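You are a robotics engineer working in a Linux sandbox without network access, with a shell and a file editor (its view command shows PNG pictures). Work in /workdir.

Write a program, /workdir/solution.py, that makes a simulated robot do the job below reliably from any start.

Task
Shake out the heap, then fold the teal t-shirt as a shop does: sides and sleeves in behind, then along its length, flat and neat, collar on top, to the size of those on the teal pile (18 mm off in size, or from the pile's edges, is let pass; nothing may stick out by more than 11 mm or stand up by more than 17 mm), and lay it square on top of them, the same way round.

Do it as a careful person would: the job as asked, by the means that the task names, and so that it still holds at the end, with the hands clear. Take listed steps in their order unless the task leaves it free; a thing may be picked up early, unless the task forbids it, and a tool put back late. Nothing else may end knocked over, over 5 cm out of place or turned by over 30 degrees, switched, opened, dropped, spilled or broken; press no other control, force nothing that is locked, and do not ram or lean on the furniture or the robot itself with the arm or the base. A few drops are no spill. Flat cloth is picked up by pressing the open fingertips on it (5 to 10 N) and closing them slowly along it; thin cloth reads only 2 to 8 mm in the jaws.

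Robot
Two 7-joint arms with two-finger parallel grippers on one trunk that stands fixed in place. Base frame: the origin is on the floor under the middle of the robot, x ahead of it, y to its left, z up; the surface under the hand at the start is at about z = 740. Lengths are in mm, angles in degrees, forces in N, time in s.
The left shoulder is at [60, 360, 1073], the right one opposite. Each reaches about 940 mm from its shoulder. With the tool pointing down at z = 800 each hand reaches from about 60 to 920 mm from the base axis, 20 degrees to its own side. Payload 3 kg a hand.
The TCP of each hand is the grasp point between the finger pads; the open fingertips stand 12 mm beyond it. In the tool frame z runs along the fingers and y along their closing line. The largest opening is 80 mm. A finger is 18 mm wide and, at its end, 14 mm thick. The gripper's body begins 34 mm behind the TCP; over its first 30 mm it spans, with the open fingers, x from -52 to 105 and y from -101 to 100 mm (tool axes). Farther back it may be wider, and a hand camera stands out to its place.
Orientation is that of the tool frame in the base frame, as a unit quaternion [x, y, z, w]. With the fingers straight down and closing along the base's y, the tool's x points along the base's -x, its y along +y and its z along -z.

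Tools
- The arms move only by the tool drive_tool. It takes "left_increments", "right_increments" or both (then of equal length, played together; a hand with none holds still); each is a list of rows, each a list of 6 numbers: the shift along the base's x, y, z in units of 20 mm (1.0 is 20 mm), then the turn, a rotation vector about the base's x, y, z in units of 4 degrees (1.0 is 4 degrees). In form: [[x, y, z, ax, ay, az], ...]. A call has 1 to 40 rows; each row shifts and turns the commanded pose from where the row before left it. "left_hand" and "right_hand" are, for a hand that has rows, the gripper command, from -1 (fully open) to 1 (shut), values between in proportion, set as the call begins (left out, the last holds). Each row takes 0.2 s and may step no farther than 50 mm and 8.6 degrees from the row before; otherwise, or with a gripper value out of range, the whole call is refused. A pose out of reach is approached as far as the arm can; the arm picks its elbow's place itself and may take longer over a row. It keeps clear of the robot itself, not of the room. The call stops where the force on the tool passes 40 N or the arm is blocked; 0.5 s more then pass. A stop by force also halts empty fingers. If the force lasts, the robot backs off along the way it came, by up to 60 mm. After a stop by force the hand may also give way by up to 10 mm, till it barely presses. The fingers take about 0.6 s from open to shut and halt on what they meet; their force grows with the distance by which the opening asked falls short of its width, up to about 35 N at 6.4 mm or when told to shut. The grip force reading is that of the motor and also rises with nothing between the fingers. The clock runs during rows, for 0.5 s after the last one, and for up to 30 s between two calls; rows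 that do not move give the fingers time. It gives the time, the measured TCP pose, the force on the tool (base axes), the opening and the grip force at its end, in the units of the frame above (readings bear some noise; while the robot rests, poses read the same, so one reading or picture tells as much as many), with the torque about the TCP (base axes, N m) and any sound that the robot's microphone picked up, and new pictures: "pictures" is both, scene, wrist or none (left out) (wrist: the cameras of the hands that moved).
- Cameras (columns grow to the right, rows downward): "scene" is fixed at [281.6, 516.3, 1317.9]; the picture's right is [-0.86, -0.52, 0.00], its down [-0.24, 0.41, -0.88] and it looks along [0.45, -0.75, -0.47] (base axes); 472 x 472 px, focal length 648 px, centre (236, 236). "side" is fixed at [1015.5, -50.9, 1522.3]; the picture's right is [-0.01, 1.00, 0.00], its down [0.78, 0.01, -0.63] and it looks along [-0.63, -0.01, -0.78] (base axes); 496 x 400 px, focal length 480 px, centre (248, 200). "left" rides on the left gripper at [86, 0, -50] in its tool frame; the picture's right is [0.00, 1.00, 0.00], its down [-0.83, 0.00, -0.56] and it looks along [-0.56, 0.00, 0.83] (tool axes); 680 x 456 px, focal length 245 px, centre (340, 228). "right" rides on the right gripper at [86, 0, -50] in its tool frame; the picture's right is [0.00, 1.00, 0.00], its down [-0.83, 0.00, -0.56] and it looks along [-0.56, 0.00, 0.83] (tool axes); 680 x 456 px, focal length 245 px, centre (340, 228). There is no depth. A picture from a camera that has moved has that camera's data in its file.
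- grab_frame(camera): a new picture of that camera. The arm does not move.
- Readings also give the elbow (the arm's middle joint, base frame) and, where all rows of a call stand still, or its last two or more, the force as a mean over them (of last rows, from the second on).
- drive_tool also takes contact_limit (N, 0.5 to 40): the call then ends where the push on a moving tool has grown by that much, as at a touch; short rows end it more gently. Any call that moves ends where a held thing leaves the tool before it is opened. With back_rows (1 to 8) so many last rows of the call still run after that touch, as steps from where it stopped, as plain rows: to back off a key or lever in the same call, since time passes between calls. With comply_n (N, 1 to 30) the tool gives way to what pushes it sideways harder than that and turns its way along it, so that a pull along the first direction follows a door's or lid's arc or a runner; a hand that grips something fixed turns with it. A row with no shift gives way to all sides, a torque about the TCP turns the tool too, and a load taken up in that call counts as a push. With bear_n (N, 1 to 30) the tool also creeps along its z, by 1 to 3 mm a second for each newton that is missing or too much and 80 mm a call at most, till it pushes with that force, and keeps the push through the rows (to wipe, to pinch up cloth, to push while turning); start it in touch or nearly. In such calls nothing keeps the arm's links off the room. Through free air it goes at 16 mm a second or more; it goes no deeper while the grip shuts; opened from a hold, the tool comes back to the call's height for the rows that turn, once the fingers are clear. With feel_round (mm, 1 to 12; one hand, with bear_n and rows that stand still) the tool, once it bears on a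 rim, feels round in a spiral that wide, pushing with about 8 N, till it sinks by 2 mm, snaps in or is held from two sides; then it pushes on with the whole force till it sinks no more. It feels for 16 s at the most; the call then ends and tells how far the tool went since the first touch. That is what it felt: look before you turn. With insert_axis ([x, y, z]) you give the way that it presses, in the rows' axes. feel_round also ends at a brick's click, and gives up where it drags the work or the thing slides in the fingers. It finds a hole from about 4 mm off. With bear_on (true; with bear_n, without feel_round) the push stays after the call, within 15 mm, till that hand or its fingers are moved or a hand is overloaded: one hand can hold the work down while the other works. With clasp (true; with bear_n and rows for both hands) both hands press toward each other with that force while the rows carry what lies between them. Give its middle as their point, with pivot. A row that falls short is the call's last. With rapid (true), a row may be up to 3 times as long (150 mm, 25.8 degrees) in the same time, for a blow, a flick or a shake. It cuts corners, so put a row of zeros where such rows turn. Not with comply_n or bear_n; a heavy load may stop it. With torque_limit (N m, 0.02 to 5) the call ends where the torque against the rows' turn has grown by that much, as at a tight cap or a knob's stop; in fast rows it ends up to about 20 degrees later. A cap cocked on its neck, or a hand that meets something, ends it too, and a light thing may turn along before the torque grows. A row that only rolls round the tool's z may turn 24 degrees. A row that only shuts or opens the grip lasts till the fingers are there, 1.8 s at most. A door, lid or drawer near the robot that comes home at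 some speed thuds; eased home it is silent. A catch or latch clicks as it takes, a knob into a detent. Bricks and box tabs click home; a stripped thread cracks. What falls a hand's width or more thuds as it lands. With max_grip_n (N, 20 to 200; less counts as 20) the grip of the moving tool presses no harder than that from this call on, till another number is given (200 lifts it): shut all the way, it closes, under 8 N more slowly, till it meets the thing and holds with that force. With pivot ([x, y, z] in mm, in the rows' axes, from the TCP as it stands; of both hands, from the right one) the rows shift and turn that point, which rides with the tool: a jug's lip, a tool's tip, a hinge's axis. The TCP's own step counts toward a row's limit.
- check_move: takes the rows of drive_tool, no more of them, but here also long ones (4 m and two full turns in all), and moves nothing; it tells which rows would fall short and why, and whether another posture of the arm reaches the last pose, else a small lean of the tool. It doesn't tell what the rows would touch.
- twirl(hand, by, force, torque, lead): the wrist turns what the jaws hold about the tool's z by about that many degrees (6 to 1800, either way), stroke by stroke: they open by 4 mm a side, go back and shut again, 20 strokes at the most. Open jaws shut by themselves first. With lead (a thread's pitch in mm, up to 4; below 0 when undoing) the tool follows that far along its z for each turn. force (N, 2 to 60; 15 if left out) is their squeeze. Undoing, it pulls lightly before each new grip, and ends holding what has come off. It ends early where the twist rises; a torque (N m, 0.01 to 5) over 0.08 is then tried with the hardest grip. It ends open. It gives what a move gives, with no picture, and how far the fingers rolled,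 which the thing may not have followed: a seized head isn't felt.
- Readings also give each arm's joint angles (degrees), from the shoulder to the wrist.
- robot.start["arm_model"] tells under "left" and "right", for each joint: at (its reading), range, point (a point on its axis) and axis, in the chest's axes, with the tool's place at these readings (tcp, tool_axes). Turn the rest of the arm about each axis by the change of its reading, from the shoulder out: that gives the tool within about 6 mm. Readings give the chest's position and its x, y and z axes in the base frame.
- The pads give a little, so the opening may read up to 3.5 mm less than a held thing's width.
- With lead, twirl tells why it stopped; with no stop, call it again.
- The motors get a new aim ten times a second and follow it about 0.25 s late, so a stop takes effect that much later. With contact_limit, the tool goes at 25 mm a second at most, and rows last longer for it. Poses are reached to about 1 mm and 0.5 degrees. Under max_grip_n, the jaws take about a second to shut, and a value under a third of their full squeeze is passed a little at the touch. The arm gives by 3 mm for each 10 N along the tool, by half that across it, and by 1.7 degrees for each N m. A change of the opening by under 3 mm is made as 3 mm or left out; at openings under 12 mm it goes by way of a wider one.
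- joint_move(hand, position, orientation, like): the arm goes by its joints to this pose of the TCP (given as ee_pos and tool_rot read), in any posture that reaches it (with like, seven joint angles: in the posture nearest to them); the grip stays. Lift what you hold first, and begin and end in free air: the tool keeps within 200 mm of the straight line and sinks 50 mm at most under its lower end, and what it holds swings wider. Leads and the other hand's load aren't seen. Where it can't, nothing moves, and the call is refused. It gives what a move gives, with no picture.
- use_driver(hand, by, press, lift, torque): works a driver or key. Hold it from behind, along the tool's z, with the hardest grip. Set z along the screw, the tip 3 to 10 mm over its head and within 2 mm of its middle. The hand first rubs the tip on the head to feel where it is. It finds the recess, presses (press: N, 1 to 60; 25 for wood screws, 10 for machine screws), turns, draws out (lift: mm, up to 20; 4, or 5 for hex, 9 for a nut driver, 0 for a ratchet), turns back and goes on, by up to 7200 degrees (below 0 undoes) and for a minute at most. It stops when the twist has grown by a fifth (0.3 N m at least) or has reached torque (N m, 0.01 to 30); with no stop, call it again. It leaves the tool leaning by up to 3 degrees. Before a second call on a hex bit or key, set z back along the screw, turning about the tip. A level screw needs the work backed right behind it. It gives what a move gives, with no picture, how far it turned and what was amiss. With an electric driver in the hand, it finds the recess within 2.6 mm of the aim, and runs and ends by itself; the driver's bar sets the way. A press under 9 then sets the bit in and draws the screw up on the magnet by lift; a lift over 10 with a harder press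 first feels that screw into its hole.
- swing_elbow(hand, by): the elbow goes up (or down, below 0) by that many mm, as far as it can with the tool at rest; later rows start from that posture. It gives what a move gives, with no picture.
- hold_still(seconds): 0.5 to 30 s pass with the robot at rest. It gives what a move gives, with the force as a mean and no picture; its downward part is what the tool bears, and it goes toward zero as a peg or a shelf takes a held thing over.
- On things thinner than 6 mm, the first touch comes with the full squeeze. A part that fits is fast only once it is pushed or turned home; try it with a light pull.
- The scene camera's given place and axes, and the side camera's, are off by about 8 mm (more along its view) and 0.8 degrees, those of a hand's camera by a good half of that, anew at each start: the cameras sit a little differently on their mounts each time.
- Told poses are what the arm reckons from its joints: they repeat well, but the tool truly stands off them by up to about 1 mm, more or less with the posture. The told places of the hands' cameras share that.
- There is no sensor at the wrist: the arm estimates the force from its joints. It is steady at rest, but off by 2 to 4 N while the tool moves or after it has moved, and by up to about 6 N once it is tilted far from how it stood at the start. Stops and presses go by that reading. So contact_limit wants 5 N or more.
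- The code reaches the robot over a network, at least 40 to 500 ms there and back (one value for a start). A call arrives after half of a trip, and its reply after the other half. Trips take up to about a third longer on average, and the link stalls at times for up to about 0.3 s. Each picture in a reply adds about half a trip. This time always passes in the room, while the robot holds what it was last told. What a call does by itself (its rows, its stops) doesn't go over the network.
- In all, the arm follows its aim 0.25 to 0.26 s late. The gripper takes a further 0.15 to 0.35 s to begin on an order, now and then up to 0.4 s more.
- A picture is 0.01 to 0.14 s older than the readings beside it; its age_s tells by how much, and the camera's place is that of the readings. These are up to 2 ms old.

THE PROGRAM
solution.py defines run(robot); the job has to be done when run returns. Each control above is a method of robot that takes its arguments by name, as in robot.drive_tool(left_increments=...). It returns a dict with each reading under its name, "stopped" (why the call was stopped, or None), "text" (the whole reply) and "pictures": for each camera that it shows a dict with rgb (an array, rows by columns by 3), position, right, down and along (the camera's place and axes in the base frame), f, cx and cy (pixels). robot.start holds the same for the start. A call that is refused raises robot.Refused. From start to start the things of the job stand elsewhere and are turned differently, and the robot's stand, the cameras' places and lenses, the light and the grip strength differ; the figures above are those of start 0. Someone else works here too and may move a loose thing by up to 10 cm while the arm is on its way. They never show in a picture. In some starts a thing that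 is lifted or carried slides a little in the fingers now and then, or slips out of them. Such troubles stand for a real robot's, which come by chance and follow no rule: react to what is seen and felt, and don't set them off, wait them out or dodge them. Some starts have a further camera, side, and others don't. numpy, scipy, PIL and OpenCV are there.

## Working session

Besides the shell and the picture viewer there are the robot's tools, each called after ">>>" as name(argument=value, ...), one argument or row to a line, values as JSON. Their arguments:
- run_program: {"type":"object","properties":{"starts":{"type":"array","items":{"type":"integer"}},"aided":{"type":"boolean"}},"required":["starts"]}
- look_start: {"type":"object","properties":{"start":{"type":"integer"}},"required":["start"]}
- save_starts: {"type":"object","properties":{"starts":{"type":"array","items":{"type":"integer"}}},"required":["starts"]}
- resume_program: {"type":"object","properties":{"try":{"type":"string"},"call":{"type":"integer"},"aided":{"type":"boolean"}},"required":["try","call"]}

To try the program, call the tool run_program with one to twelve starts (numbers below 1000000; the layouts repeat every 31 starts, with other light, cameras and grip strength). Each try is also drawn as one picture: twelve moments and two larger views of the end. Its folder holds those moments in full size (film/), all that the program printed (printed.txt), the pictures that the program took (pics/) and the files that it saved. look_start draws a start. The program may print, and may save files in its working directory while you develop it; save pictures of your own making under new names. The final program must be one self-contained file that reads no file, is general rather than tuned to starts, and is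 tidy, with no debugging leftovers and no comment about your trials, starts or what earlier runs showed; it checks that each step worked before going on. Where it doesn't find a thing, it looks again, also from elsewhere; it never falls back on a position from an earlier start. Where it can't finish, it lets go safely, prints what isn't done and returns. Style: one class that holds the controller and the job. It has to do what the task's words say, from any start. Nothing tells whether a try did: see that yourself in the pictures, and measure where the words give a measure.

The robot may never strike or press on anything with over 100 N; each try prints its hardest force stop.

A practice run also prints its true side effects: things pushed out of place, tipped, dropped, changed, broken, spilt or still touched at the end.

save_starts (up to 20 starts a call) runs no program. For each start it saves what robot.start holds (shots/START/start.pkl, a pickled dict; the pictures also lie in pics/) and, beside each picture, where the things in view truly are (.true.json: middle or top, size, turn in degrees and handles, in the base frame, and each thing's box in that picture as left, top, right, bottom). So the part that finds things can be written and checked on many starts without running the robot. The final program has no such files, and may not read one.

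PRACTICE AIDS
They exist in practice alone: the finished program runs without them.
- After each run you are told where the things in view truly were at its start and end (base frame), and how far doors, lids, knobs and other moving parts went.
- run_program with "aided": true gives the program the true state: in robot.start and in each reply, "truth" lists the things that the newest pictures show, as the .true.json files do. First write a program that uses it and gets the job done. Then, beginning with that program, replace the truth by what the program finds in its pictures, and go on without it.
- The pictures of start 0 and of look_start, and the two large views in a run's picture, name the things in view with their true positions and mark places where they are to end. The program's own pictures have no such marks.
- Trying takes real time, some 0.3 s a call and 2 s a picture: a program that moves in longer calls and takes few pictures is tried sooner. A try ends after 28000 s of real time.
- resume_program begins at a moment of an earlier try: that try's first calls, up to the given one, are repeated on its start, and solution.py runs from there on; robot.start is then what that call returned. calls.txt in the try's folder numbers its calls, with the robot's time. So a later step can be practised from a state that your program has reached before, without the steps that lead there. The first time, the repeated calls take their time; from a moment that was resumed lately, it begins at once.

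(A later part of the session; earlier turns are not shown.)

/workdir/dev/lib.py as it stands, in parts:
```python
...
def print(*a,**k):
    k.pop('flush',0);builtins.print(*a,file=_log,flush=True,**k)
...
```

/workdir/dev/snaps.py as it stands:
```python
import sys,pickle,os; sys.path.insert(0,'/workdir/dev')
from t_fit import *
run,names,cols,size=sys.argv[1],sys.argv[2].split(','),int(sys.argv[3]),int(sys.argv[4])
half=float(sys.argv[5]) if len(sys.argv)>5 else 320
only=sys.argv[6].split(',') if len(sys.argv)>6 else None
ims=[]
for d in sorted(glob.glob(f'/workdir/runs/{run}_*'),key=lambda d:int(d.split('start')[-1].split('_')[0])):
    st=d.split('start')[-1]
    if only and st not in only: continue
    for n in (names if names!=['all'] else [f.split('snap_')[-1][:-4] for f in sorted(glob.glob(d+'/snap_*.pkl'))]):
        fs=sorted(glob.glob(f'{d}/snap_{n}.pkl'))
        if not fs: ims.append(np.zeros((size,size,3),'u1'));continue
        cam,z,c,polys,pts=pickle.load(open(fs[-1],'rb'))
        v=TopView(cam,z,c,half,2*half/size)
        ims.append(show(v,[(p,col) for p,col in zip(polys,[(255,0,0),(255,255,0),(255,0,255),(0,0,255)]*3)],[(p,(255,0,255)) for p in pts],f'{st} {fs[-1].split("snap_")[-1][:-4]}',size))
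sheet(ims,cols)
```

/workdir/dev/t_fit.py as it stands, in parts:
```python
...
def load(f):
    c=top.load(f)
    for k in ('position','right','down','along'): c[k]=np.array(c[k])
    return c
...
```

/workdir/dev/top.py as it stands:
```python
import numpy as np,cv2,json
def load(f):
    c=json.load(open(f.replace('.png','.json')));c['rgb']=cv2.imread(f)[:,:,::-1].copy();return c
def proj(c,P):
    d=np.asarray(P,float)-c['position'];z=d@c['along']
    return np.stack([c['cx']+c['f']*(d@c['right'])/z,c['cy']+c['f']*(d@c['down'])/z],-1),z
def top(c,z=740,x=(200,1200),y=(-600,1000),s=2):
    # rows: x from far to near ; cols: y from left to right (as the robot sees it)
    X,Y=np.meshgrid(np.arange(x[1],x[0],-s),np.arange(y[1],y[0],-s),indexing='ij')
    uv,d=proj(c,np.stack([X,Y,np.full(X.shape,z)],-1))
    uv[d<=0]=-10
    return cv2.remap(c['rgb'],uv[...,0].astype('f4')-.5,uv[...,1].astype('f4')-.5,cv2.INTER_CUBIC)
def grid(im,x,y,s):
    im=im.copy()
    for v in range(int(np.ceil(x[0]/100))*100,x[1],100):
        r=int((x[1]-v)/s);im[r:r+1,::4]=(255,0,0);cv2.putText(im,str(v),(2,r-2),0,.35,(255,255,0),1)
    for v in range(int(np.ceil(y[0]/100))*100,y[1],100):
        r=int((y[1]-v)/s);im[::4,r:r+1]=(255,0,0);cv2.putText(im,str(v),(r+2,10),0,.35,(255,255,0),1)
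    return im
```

```bash
cd /workdir; python3 dev/snaps.py 008 2,3,4 3 430 300 1,4,35; cat runs/008_start4/log.txt | cut -c1-220
```

```text
#1 survey r4 t=1.4 (1.4/2) l:[560, 250, 1200] F[-1, 0, 0] w80.0 r:[539, -250, 1200] F[-1, -2, -2] w80.0
      T [521, 149, 742] [601, 131, 745] [623, 79, 741] [513, 221, 741] n [700, 179, 749] 0.18 828.0 
#2 survey r5 t=3.6 (2.2/2) l:[600, 200, 1180] F[0, 1, 1] w80.0 r:[600, -200, 1180] F[2, 0, 1] w80.0
      T [521, 149, 742] [601, 131, 745] [623, 79, 741] [513, 221, 741] n [700, 179, 749] 0.18 828.0 
#3 survey r5 t=5.7 (2.1/2) l:[640, 131, 1000] F[1, 1, 0] w80.0 r:[599, -221, 1000] F[0, -1, -3] w80.0
      T [521, 149, 742] [601, 131, 745] [623, 79, 741] [513, 221, 741] n [700, 179, 749] 0.18 828.0 
#4 survey r4 t=7.6 (1.9/2) l:[600, 200, 1200] F[1, 1, 2] w80.0 r:[560, -220, 1200] F[1, 0, -2] w80.0
      T [521, 149, 742] [601, 131, 745] [623, 79, 741] [513, 221, 741] n [700, 179, 749] 0.18 828.0 
pile [ 522.754995   -156.87756465   -0.78118958] [226.60301923 197.24114904] edge [347.48676826  -3.03247109  -0.5       ] work [604.29561677 489.61091715 -90.5       ]
#5 look/diagonal r4 t=11.5 (3.9/3) l:[523, 165, 982] F[1, 0, 2] w80.0 r:[469, -400, 1020] F[1, -1, 0] w80.0
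      T [521, 149, 742] [601, 131, 745] [623, 79, 741] [513, 221, 741] n [700, 179, 749] 0.18 828.0 
#6 pinch/diagonal r2 t=13.7 (2.2/1) l:[498, 218, 843] F[0, 0, 0] w80.0
      T [521, 149, 742] [601, 131, 745] [623, 79, 741] [513, 221, 741] n [700, 179, 749] 0.18 828.0 
#7 pinch/diagonal r3 t=15.8 (2.1/8) l:[498, 218, 755] F[-1, 0, 2] w80.0
      T [521, 149, 742] [601, 131, 744] [624, 79, 741] [513, 221, 741] n [700, 179, 749] 0.18 821.0 
#8 pinch/diagonal r1 t=18.2 (2.4/20) l:[498, 219, 752] F[-1, 2, 8] w4.4
      T [521, 150, 741] [601, 131, 744] [623, 79, 741] [518, 214, 747] n [700, 179, 749] 0.17 820.0 
#9 diagonal r9 t=21.5 (3.3/31) l:[552, 171, 1300] F[-1, 1, -1] w4.1
      T [575, 238, 1014] [531, 105, 836] [525, 185, 845] [573, 167, 1294] n [615, 234, 1057] 0.11 1321.0 
#10 shake/diagonal r2 t=22.6 (1.1/9) l:[552, 172, 1300] F[0, 0, 0] w4.1
      T [575, 234, 1011] [518, 123, 834] [538, 179, 841] [574, 168, 1293] n [615, 235, 1057] 0.11 1321.0 
#11 diagonal r16 t=26.7 (4.1/41) l:[555, 611, 800] F[0, -1, 1] w4.1
      T [577, 380, 742] [517, 149, 751] [562, 172, 742] [576, 606, 794] n [617, 391, 742] 0.38 822.0 
#12 look/diagonal r7 t=28.9 (2.2/22) r:[480, 168, 983] F[1, 3, -1] w80.0
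      T [577, 381, 742] [517, 149, 751] [562, 173, 742] [577, 606, 794] n [617, 392, 742] 0.38 822.0 
#13 pinch/diagonal r3 t=30.5 (1.6/16) r:[519, 168, 842] F[0, -2, -1] w63.9
      T [577, 381, 742] [517, 149, 751] [562, 173, 742] [577, 606, 794] n [617, 392, 742] 0.38 822.0 
#14 pinch/diagonal r3 t=31.8 (1.3/13) r:[519, 169, 756] F[0, 0, -2] w63.9
      T [577, 381, 742] [517, 149, 751] [562, 173, 742] [577, 606, 794] n [617, 391, 742] 0.38 821.0 
#15 pinch/diagonal r1 t=34.8 (3.0/31) r:[520, 171, 754] F[-1, -2, 8] w3.2
      T [577, 381, 742] [520, 168, 765] [565, 175, 742] [577, 606, 794] n [617, 392, 742] 0.36 821.0 
#16 diagonal r9 t=37.5 (2.7/26) l:[604, 510, 1180] F[-1, -2, 0] w4.1 r:[599, 20, 1178] F[0, 1, 0] w3.2
      T [586, 274, 998] [599, 17, 1189] [646, 186, 848] [626, 505, 1173] n [637, 447, 937] 0.18 1201.0 
#17 shake/diagonal r4 t=39.1 (1.6/14) l:[605, 512, 1178] F[0, -1, -2] w4.1 r:[601, 20, 1176] F[2, 1, -3] w3.2
      T [559, 274, 999] [602, 18, 1187] [620, 190, 841] [627, 507, 1171] n [632, 453, 933] 0.17 1199.0 
#18 diagonal r16 t=44.1 (5.0/49) l:[455, 498, 762] F[-1, -1, 0] w4.1 r:[449, 21, 759] F[0, 0, -1] w3.0
      T [606, 258, 746] [449, 20, 770] [808, 180, 748] [477, 494, 756] n [715, 445, 742] 0.69 785.0 
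#19 let_go/diagonal r1 t=45.8 (1.7/14) l:[455, 498, 762] F[-1, 1, 0] w69.9 r:[450, 21, 759] F[0, 0, -2] w70.6
      T [607, 263, 744] [450, 28, 752] [807, 179, 748] [474, 493, 754] n [716, 445, 742] 0.69 774.0 
#20 let_go/diagonal r2 t=47.7 (1.9/11) l:[455, 498, 852] F[-1, 1, 0] w69.9 r:[450, 22, 849] F[0, 0, -1] w70.6
      T [607, 263, 744] [450, 28, 752] [807, 179, 748] [474, 494, 753] n [716, 445, 742] 0.69 772.0 
#21 look/see_shirt r6 t=51.4 (3.7/5) l:[527, 250, 1172] F[2, 0, 0] w79.8 r:[470, -401, 1016] F[0, -1, -1] w80.0
      T [607, 263, 744] [450, 28, 752] [807, 179, 748] [474, 494, 753] n [716, 445, 742] 0.69 772.0 
fit 0.5478841870824054 [729.96359295 452.41176419 218.33389372] True
#22 pinch/spread r6 t=54.2 (2.8/3) l:[788, 180, 841] F[0, 0, -1] w63.9 r:[452, 50, 838] F[0, 0, -3] w63.9
      T [607, 263, 744] [450, 28, 752] [807, 179, 748] [474, 494, 753] n [716, 445, 742] 0.69 772.0 
#23 pinch/spread r3 t=55.5 (1.3/4) l:[788, 180, 755] F[0, 0, 1] w63.9 r:[453, 49, 752] F[0, -1, 1] w63.9
      T [607, 263, 744] [449, 28, 752] [807, 179, 748] [474, 494, 753] n [716, 445, 742] 0.69 772.0 
#24 pinch/spread r1 t=56.8 (1.3/11) l:[788, 180, 755] F[0, 0, 0] w19.8 r:[452, 50, 752] F[1, -2, -1] w18.4
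     ! stopped in row 1 (right hand): the force on the tool passed its limit at 40 N (the readings are from after the stop); the commanded pose is now the measured one
      T [612, 259, 743] [445, 36, 752] [804, 180, 749] [482, 498, 754] n [732, 430, 742] 0.69 773.0 
#25 spread r10 t=60.3 (3.5/33) l:[652, 363, 1278] F[-1, 0, 0] w3.5 r:[651, 28, 1186] F[2, -1, -2] w3.7
      T [647, 11, 898] [639, 22, 1185] [654, 376, 1272] [651, 338, 782] n [614, 424, 1017] 0.12 1290.0 
#26 shake/spread r4 t=62.8 (2.5/20) l:[653, 363, 1276] F[0, 0, 0] w3.5 r:[651, 27, 1185] F[1, -1, -1] w3.7
      T [652, 4, 897] [639, 22, 1184] [654, 376, 1271] [645, 337, 782] n [612, 417, 1014] 0.12 1289.0 
#27 spread r21 t=68.7 (5.9/46) l:[356, 367, 758] F[1, -1, 3] w3.2 r:[444, 30, 760] F[2, -1, -1] w3.7
      T [695, -9, 742] [432, 25, 759] [356, 380, 753] [828, 332, 749] n [574, 453, 742] 0.83 781.0 
#28 let_go/spread r1 t=71.0 (2.3/12) l:[355, 366, 759] F[1, 0, -1] w59.6 r:[444, 30, 760] F[2, -1, -2] w60.0
      T [695, -9, 742] [444, 16, 745] [373, 376, 759] [828, 332, 749] n [575, 454, 742] 0.84 774.0 
#29 let_go/spread r2 t=73.6 (2.6/14) l:[354, 368, 848] F[1, 1, -1] w59.6 r:[444, 30, 850] F[2, 0, 0] w60.0
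      T [695, -9, 742] [442, 15, 742] [364, 371, 763] [828, 332, 749] n [575, 454, 742] 0.86 774.0 
#30 look/see_shirt r6 t=75.8 (2.2/4) l:[526, 251, 1172] F[1, 0, 2] w79.6 r:[469, -399, 1020] F[2, -1, -1] w80.0
      T [695, -9, 742] [442, 15, 742] [364, 371, 763] [828, 332, 749] n [575, 454, 742] 0.86 774.0 
fit 0.6369710467706013 [599.5994384  478.51436225 263.74221729] False
#31 pinch/fold_side r6 t=79.8 (4.0/3) l:[354, 344, 841] F[1, 1, 0] w47.6 r:[392, 39, 842] F[2, 0, -2] w48.1
      T [695, -9, 742] [442, 15, 742] [364, 371, 763] [828, 332, 749] n [575, 454, 742] 0.86 774.0 
#32 pinch/fold_side r3 t=82.1 (2.3/5) l:[354, 343, 756] F[0, 2, 4] w47.6 r:[392, 39, 756] F[-1, 0, 2] w48.1
      T [695, -9, 742] [436, 10, 746] [365, 372, 762] [828, 332, 749] n [575, 454, 742] 0.86 771.0 
#33 pinch/fold_side r1 t=84.2 (2.1/14) l:[355, 344, 755] F[1, 0, 6] w3.5 r:[393, 40, 756] F[-1, -1, 7] w0.0
      T [681, -9, 742] [411, 14, 745] [361, 379, 761] [815, 333, 749] n [564, 457, 742] 0.87 772.0 
#34 fold_side r14 t=88.5 (4.3/34) l:[601, 315, 765] F[-1, 1, 1] w3.2 r:[498, 26, 763] F[1, -2, -2] w0.0
      T [681, -9, 742] [395, 35, 746] [622, 341, 765] [815, 333, 749] n [565, 458, 742] 0.7 781.0 
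#35 let_go/fold_side r1 t=89.9 (1.4/11) l:[601, 315, 765] F[-1, 1, 0] w36.3 r:[498, 26, 763] F[1, -2, -3] w36.1
      T [681, -9, 742] [394, 35, 746] [639, 336, 761] [815, 333, 749] n [565, 458, 742] 0.7 781.0 
#36 let_go/fold_side r2 t=91.0 (1.1/8) l:[601, 316, 834] F[0, 1, 0] w36.3 r:[498, 26, 833] F[0, -2, -1] w36.1
      T [681, -9, 742] [395, 35, 746] [630, 336, 820] [815, 333, 749] n [565, 458, 742] 0.7 841.0 
#37 look r6 t=93.5 (2.5/12) l:[498, 240, 1102] F[1, 2, 1] w79.6 r:[468, -400, 1019] F[0, 0, -1] w79.8
      T [681, -9, 742] [395, 35, 745] [658, 319, 758] [815, 333, 749] n [566, 458, 742] 0.71 772.0 
#38 pinch/fold_side r6 t=96.1 (2.6/4) l:[808, 291, 845] F[0, 0, 1] w47.6 r:[705, 4, 842] F[1, 0, 0] w47.8
      T [681, -9, 742] [395, 35, 745] [658, 319, 758] [815, 333, 749] n [566, 458, 742] 0.71 772.0 
#39 pinch/fold_side r3 t=97.4 (1.3/5) l:[808, 293, 756] F[0, 1, 1] w47.6 r:[704, 4, 756] F[-2, 0, 0] w47.8
      T [681, -9, 741] [395, 35, 745] [658, 319, 758] [815, 332, 749] n [566, 458, 742] 0.7 772.0 
#40 pinch/fold_side r1 t=99.6 (2.2/19) l:[808, 292, 755] F[-1, 1, 7] w1.8 r:[706, 4, 755] F[-3, -1, 6] w2.3
      T [705, -12, 741] [408, 30, 744] [666, 318, 758] [825, 330, 749] n [576, 457, 742] 0.71 772.0 
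#41 fold_side r14 t=103.2 (3.6/40) l:[562, 320, 763] F[0, 1, 3] w1.8 r:[598, 15, 762] F[0, 1, 0] w2.3
      T [598, 1, 747] [408, 30, 744] [654, 316, 759] [561, 358, 761] n [576, 458, 742] 0.52 786.0 
#42 let_go/fold_side r1 t=104.5 (1.3/18) l:[561, 320, 762] F[-1, 1, 1] w35.9 r:[598, 15, 762] F[0, 1, 0] w36.1
      T [611, -2, 749] [408, 30, 744] [659, 316, 756] [568, 358, 758] n [576, 458, 742] 0.52 784.0 
#43 let_go/fold_side r2 t=105.7 (1.2/14) l:[561, 320, 831] F[0, -1, 0] w35.9 r:[598, 16, 831] F[1, -2, -2] w36.1
      T [609, -2, 753] [408, 30, 744] [659, 316, 757] [567, 360, 756] n [576, 458, 742] 0.53 783.0 
#44 look r6 t=108.0 (2.3/4) l:[498, 240, 1100] F[1, 1, 1] w80.0 r:[469, -401, 1018] F[2, -1, 0] w80.0
      T [609, -2, 753] [408, 30, 744] [659, 316, 757] [567, 360, 756] n [576, 458, 742] 0.53 783.0 
```

View /tmp/m.png

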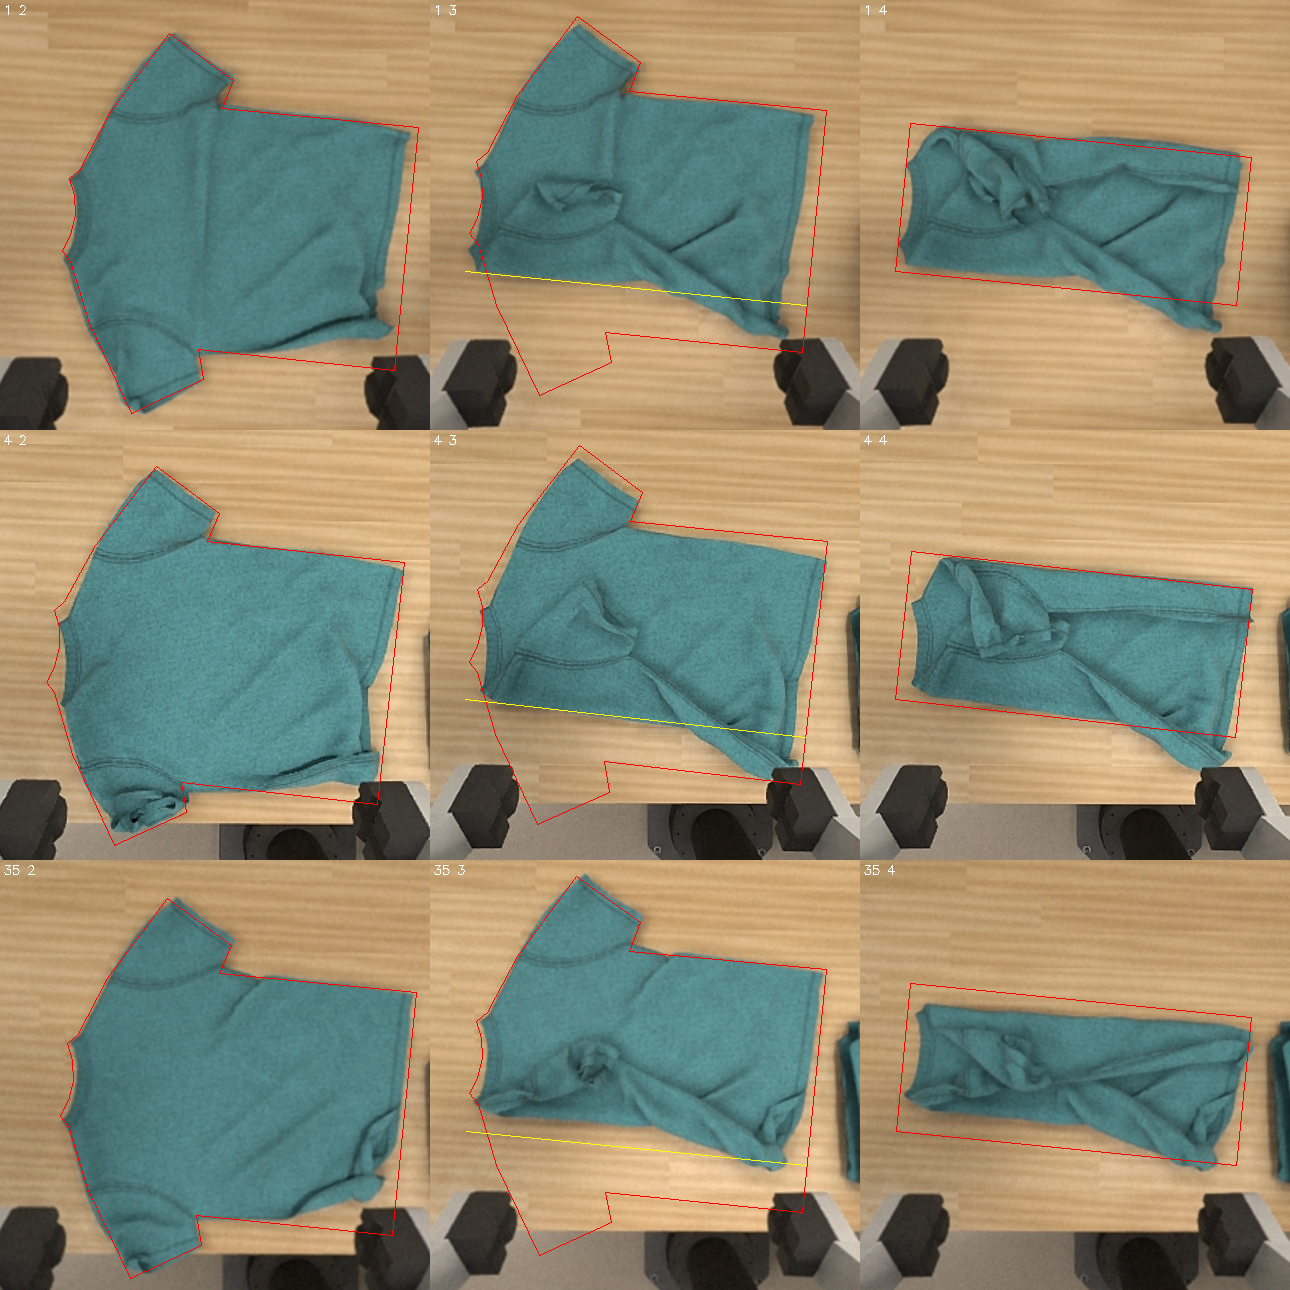

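```bash
cd /workdir; ls runs/008_start4; grep -h -B3 "stopped in row" runs/008_*/log.txt | grep -v "      T" | cut -c1-150 | grep -v "^--" | sed 's/the force on the tool passed its limit//; s/(the readings.*//'; head -c 1500 runs/008_start4/calls.txt
```

```text
calls.txt
film
film.png
log.txt
pics
printed.txt
snap_1.pkl
snap_2.pkl
snap_3.pkl
snap_4.pkl
solution.py
#7 pinch/diagonal r3 t=14.5 (1.4/4) l:[363, 63, 755] F[-1, 1, 1] w80.0
#8 pinch/diagonal r1 t=16.7 (2.2/17) l:[364, 64, 752] F[-1, 2, 1] w4.8
     ! stopped in row 1 (left hand):  at 40 N 
#32 pinch/fold_side r3 t=79.5 (1.3/4) l:[356, 196, 754] F[-2, -1, 8] w47.4 r:[396, -107, 756] F[1, -3, 3] w48.1
#33 pinch/fold_side r1 t=81.9 (2.4/16) l:[357, 196, 755] F[0, 0, 2] w3.5 r:[396, -108, 752] F[1, -2, 0] w0.0
     ! stopped in row 1 (right hand):  at 40 N 
#7 pinch/diagonal r3 t=16.7 (2.3/9) l:[364, 63, 755] F[0, 0, 1] w80.2
#8 pinch/diagonal r1 t=18.6 (1.9/18) l:[364, 63, 753] F[0, 0, 0] w9.5
     ! stopped in row 1 (left hand):  at 40 N 
#23 pinch/spread r3 t=61.0 (2.2/9) l:[766, 40, 755] F[0, -1, 1] w63.8 r:[447, -59, 753] F[0, 0, 1] w63.8
#24 pinch/spread r1 t=62.8 (1.8/13) l:[766, 41, 755] F[0, 0, 1] w4.6 r:[446, -59, 752] F[0, 1, 0] w10.3
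     ! stopped in row 1 (right hand):  at 40 N 
#23 pinch/spread r3 t=63.5 (2.3/8) l:[778, 74, 755] F[0, 2, 1] w64.0 r:[456, -78, 754] F[0, 0, 0] w63.7
#24 pinch/spread r1 t=65.5 (2.0/17) l:[778, 74, 755] F[-2, 2, 2] w17.3 r:[457, -77, 753] F[0, 1, 0] w3.2
     ! stopped in row 1 (right hand):  at 40 N 
#14 pinch/diagonal r3 t=32.2 (1.3/13) r:[513, 176, 756] F[0, 1, -1] w64.0
#15 pinch/diagonal r1 t=34.2 (2.0/23) r:[513, 177, 752] F[0, 1, 1] w4.4
     ! stopped in row 1 (right hand):  at 40 N 
#23 pinch/spread r3 t=56.7 (2.1/9) l:[767, 167, 755] F[0, -1, 1] w63.6 r:[440, 57, 754] F[0, 1, 0] w63.6
#24 pinch/spread r1 t=58.6 (1.9/17) l:[768, 165, 754] F[-1, -1, 1] w4.6 r:[440, 57, 752] F[-1, 0, 4] w5.9
     ! stopped in row 1 (right hand):  at 40 N 
#23 pinch/spread r3 t=55.5 (1.3/4) l:[788, 180, 755] F[0, 0, 1] w63.9 r:[453, 49, 752] F[0, -1, 1] w63.9
#24 pinch/spread r1 t=56.8 (1.3/11) l:[788, 180, 755] F[0, 0, 0] w19.8 r:[452, 50, 752] F[1, -2, -1] w18.4
     ! stopped in row 1 (right hand):  at 40 N 
#23 pinch/spread r3 t=61.5 (2.1/9) l:[739, 17, 755] F[1, -1, 1] w63.7 r:[446, -91, 753] F[-1, 3, 0] w63.7
#24 pinch/spread r1 t=63.1 (1.6/14) l:[739, 16, 754] F[-1, -1, 1] w33.9 r:[446, -91, 753] F[-1, 3, 1] w5.0
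     ! stopped in row 1 (right hand):  at 40 N 
#7 pinch/diagonal r3 t=12.7 (1.2/4) l:[500, 219, 755] F[-2, 1, 0] w80.0
#8 pinch/diagonal r1 t=14.4 (1.7/16) l:[500, 218, 752] F[0, 0, -2] w4.8
     ! stopped in row 1 (left hand):  at 40 N 
#23 pinch/spread r3 t=51.1 (1.9/9) l:[759, 160, 755] F[0, 0, -1] w64.0 r:[432, 63, 752] F[0, 2, 0] w64.0
#24 pinch/spread r1 t=52.9 (1.8/18) l:[760, 160, 755] F[0, 1, -1] w3.2 r:[433, 64, 752] F[0, 2, -1] w4.1
     ! stopped in row 1 (right hand):  at 40 N 
#7 pinch/diagonal r3 t=15.5 (1.4/5) l:[454, 92, 755] F[0, 1, 1] w80.0
#8 pinch/diagonal r1 t=17.7 (2.2/20) l:[454, 92, 753] F[-2, 2, 2] w9.8
     ! stopped in row 1 (left hand):  at 40 N 
1 1.4 s drive_tool
2 3.6 s drive_tool
3 5.7 s drive_tool
4 7.6 s drive_tool
5 11.5 s drive_tool
6 13.7 s drive_tool
7 15.8 s drive_tool
8 18.2 s drive_tool
9 21.5 s drive_tool
10 22.6 s drive_tool
11 26.7 s drive_tool
12 28.9 s drive_tool
13 30.5 s drive_tool
14 31.8 s drive_tool
15 34.8 s drive_tool
16 37.5 s drive_tool
17 39.1 s drive_tool
18 44.1 s drive_tool
19 45.8 s drive_tool
20 47.7 s drive_tool
21 51.4 s drive_tool
22 54.2 s drive_tool
23 55.5 s drive_tool
24 56.8 s drive_tool
25 60.3 s drive_tool
26 62.8 s drive_tool
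27 68.7 s drive_tool
28 71.0 s drive_tool
29 73.6 s drive_tool
30 75.8 s drive_tool
31 79.8 s drive_tool
32 82.1 s drive_tool
33 84.2 s drive_tool
34 88.5 s drive_tool
35 89.9 s drive_tool
36 91.0 s drive_tool
37 93.5 s drive_tool
38 96.1 s drive_tool
39 97.4 s drive_tool
40 99.6 s drive_tool
41 103.2 s drive_tool
42 104.5 s drive_tool
43 105.7 s drive_tool
44 108.0 s drive_tool
```

```bash
cd /workdir; python3 dev/snaps.py 008 1 3 430 330 1,3,4,63,65,66; cat dev/t_fit.py | head -40
```

```text
import sys,glob,time; sys.path.insert(0,'/workdir/dev')
from core import *
import top
def load(f):
    c=top.load(f)
    for k in ('position','right','down','along'): c[k]=np.array(c[k])
    return c
def show(v,polys=(),pts=(),txt='',size=420):
    im=np.clip(v.rgb,0,255).astype('u1').copy()
    for p,col in polys: cv2.polylines(im,[v.pixels(p)],True,col,1)
    for p,col in pts: cv2.circle(im,tuple(int(a) for a in v.pixels(p)),3,col,-1)
    im=np.ascontiguousarray(im.transpose(1,0,2)[::-1,::-1])
    im=cv2.resize(im,(size,size),interpolation=cv2.INTER_AREA)
    cv2.putText(im,txt,(3,14),0,.42,(255,255,255),1)
    return im
def sheet(ims,cols,out='/tmp/m.png'):
    ims=list(ims)
    while len(ims)%cols: ims.append(0*ims[0])
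    cv2.imwrite(out,np.vstack([np.hstack(ims[k:k+cols]) for k in range(0,len(ims),cols)])[:,:,::-1])
if __name__=='__main__':
    ims=[]
    for i in (1, 32, 63, 15, 46, 77, 12, 43):
        t=time.time()
        v=TopView(load(sorted(glob.glob(f'runs/005_start{i}/pics/*left.png'))[-1]),744,(650,200),380)
        o=v.outlines(v.teal)[0]
        f,miss=match(SHIRT,o)
        ims.append(show(v,[(place(f,SHIRT),(255,0,0)),(o,(255,255,0))],txt=f'{i} {np.mean(miss<10):.2f} {[int(a) for a,_ in v.prints()]} {time.time()-t:.2f}s',size=380))
    sheet(ims,4)
```

View /tmp/m.png

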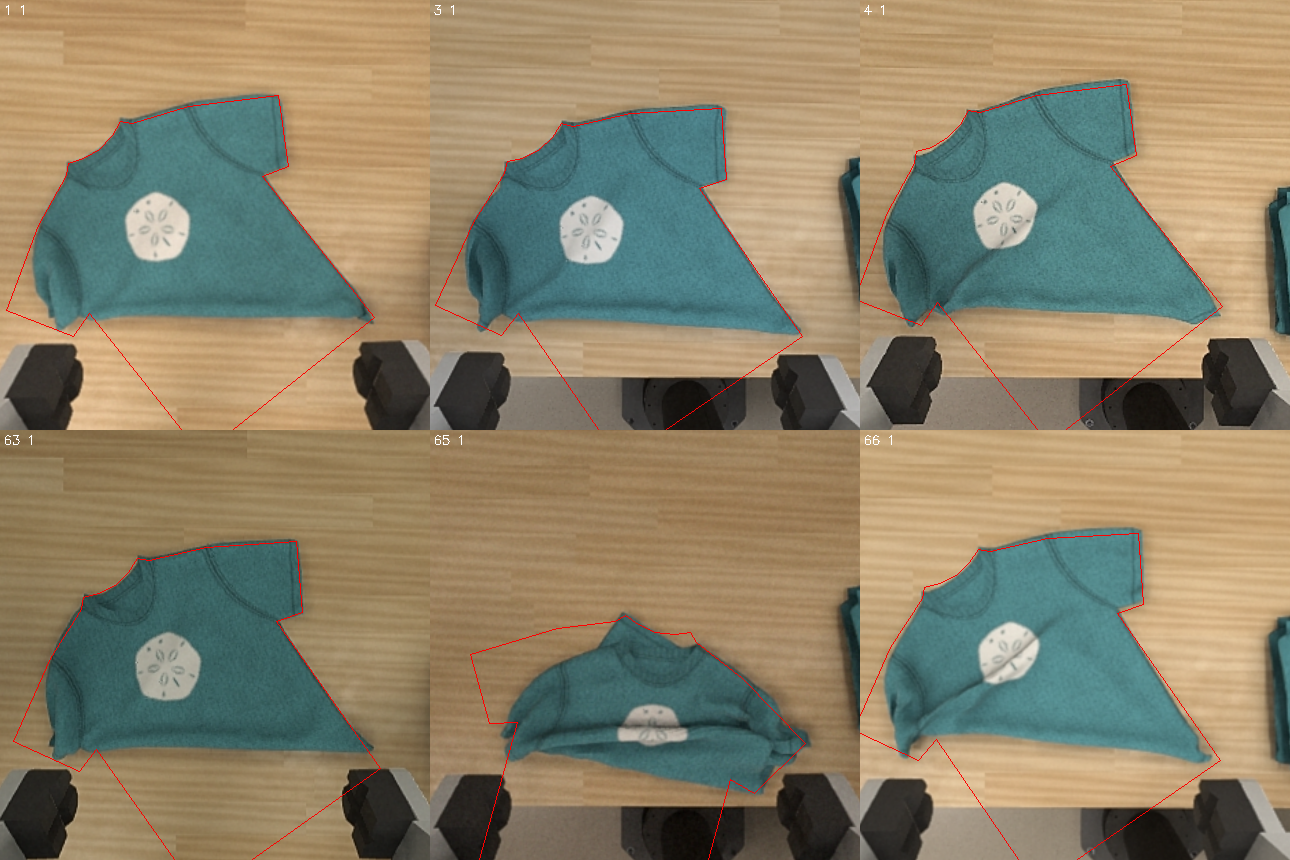

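```bash
cd /workdir; python3 - <<'E'
import json,glob,numpy as np
edge={0:450,1:245,2:450,3:340,4:330,5:455,6:395,7:0,8:295,9:395,10:285,11:395,12:450,13:490,14:450,15:360,16:455,17:450,18:370,19:395}
for s in range(20):
    fs=glob.glob(f'shots/{s}/pics/*.true.json')
    T={}
    for f in fs:
        d=json.load(open(f))
        for t in (d if isinstance(d,list) else d.get('things',d)):
            T[t['name']]=t
    if s==0: print({k:{a:b for a,b in v.items() if 'box' not in a} for k,v in T.items() if 'teal' in k})
    p=[v for k,v in T.items() if 'pile' in k and 'teal' in k]
    h=T.get('teal t-shirt')
    if not p: print(s,list(T)); continue
    p=p[0]; c=p.get('centre') or p.get('top') or p.get('middle')
    hem=max(c[1]+110+55,-110); 
    out=[]
    for dep in (125,175):
        xc=max(edge[s]+dep,520); out.append(int(np.hypot(xc+90-60,hem+239+360)))
    print(s,edge[s],[int(a) for a in c[:2]],p.get('yaw',p.get('turn')),'heap',h and [int(a) for a in h['centre'][:2]],'hem',int(hem),out, [k for k in T if 'teal' not in k])
E
```

```text
{'teal t-shirt': {'name': 'teal t-shirt', 'centre': [666.0, 7.0, 770.0], 'corners': [[588.0, 115.0, 755.0], [641.0, -96.0, 753.0], [773.0, -46.0, 746.0], [681.0, 106.0, 749.0]], 'top_z': 828.0, 'own_corners': [[593.0, 38.0, 742.0], [651.0, -20.0, 745.0], [642.0, -76.0, 741.0], [625.0, 103.0, 741.0]], 'lies_open': 0.18, 'neck': [761.0, -32.0, 749.0]}, 'folded teal t-shirt': {'name': 'folded teal t-shirt', 'centre': [664.0, -259.0, 750.0], 'size': [215.0, 244.0, 21.0], 'yaw': -85.0, 'tilt': 0, 'foot_top_z': [738.0, 762.0]}}
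0 ['teal t-shirt', 'folded teal t-shirt']
1 ['teal t-shirt', 'folded teal t-shirt']
2 ['teal t-shirt', 'folded teal t-shirt']
3 ['teal t-shirt', 'folded teal t-shirt']
4 ['teal t-shirt', 'folded teal t-shirt']
5 ['teal t-shirt', 'folded teal t-shirt']
6 ['teal t-shirt', 'folded teal t-shirt']
7 ['teal t-shirt', 'folded teal t-shirt']
8 ['teal t-shirt', 'folded teal t-shirt']
9 ['teal t-shirt', 'folded teal t-shirt']
10 ['teal t-shirt', 'folded teal t-shirt']
11 ['teal t-shirt', 'folded teal t-shirt']
12 ['teal t-shirt', 'folded teal t-shirt']
13 ['teal t-shirt', 'folded teal t-shirt']
14 ['teal t-shirt', 'folded teal t-shirt']
15 ['teal t-shirt', 'folded teal t-shirt']
16 ['teal t-shirt', 'folded teal t-shirt']
17 ['teal t-shirt', 'folded teal t-shirt']
18 ['teal t-shirt', 'folded teal t-shirt']
19 ['teal t-shirt', 'folded teal t-shirt']
```

```bash
cd /workdir; python3 - <<'E'
import json,glob,numpy as np
edge={0:450,1:245,2:450,3:340,4:330,5:455,6:395,7:0,8:295,9:395,10:285,11:395,12:450,13:490,14:450,15:360,16:455,17:450,18:370,19:395}
for s in range(20):
    fs=glob.glob(f'shots/{s}/pics/*.true.json')
    T={}
    for f in fs:
        d=json.load(open(f))
        for t in (d if isinstance(d,list) else d.get('things',d)):
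            T[t['name']]=t
    p=T['folded teal t-shirt']
    h=T.get('teal t-shirt')
    c=p.get('centre')
    hem=max(c[1]+110+55,-110); 
    out=[]
    for dep in (125,175):
        xc=max(edge[s]+dep,520); out.append(int(np.hypot(xc+90-60,hem+239+360)))
    print(s,edge[s],[int(a) for a in c],p['yaw'],p['foot_top_z'],'heap',h and [int(a) for a in h['centre'][:2]],'hem',int(hem),out)
E
```

```text
0 450 [664, -259, 750] -85.0 [738.0, 762.0] heap [666, 7] hem -94 [788, 827]
1 245 [485, -317, 750] -92.0 [738.0, 762.0] heap [431, -31] hem -110 [735, 735]
2 450 [660, -271, 750] -83.0 [738.0, 762.0] heap [666, 5] hem -106 [780, 819]
3 340 [588, -266, 750] -86.0 [738.0, 762.0] heap [511, 6] hem -101 [741, 741]
4 330 [532, -153, 750] -91.0 [738.0, 762.0] heap [600, 162] hem 12 [822, 822]
5 455 [665, -284, 750] -102.0 [738.0, 762.0] heap [675, -41] hem -110 [781, 821]
6 395 [596, -388, 750] -101.0 [738.0, 762.0] heap [644, -69] hem -110 [735, 774]
7 0 [533, -225, 750] -140.0 [738.0, 762.0] heap [707, -8] hem -60 [770, 770]
8 295 [557, -272, 750] -86.0 [738.0, 762.0] heap [498, -17] hem -107 [737, 737]
9 395 [642, -212, 750] -93.0 [738.0, 762.0] heap [670, 53] hem -47 [779, 815]
10 285 [535, -168, 750] -90.0 [738.0, 762.0] heap [539, 95] hem -3 [810, 810]
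11 395 [692, -214, 750] -83.0 [738.0, 762.0] heap [660, 63] hem -49 [777, 813]
12 450 [624, -320, 750] -86.0 [738.0, 762.0] heap [683, -41] hem -110 [777, 817]
13 490 [773, -313, 771] -98.0 [761.0, 781.0] heap [684, -28] hem -110 [809, 849]
14 450 [728, -337, 750] -92.0 [738.0, 762.0] heap [678, -37] hem -110 [777, 817]
15 360 [591, -352, 750] -94.0 [738.0, 762.0] heap [546, -63] hem -110 [735, 747]
16 455 [630, -215, 750] -96.0 [738.0, 762.0] heap [617, 8] hem -50 [820, 858]
17 450 [689, -209, 750] -96.0 [738.0, 762.0] heap [645, 54] hem -44 [821, 858]
18 370 [581, -131, 750] -93.0 [738.0, 762.0] heap [594, 110] hem 34 [838, 855]
19 395 [604, -359, 750] -84.0 [738.0, 762.0] heap [673, -84] hem -110 [735, 774]
```

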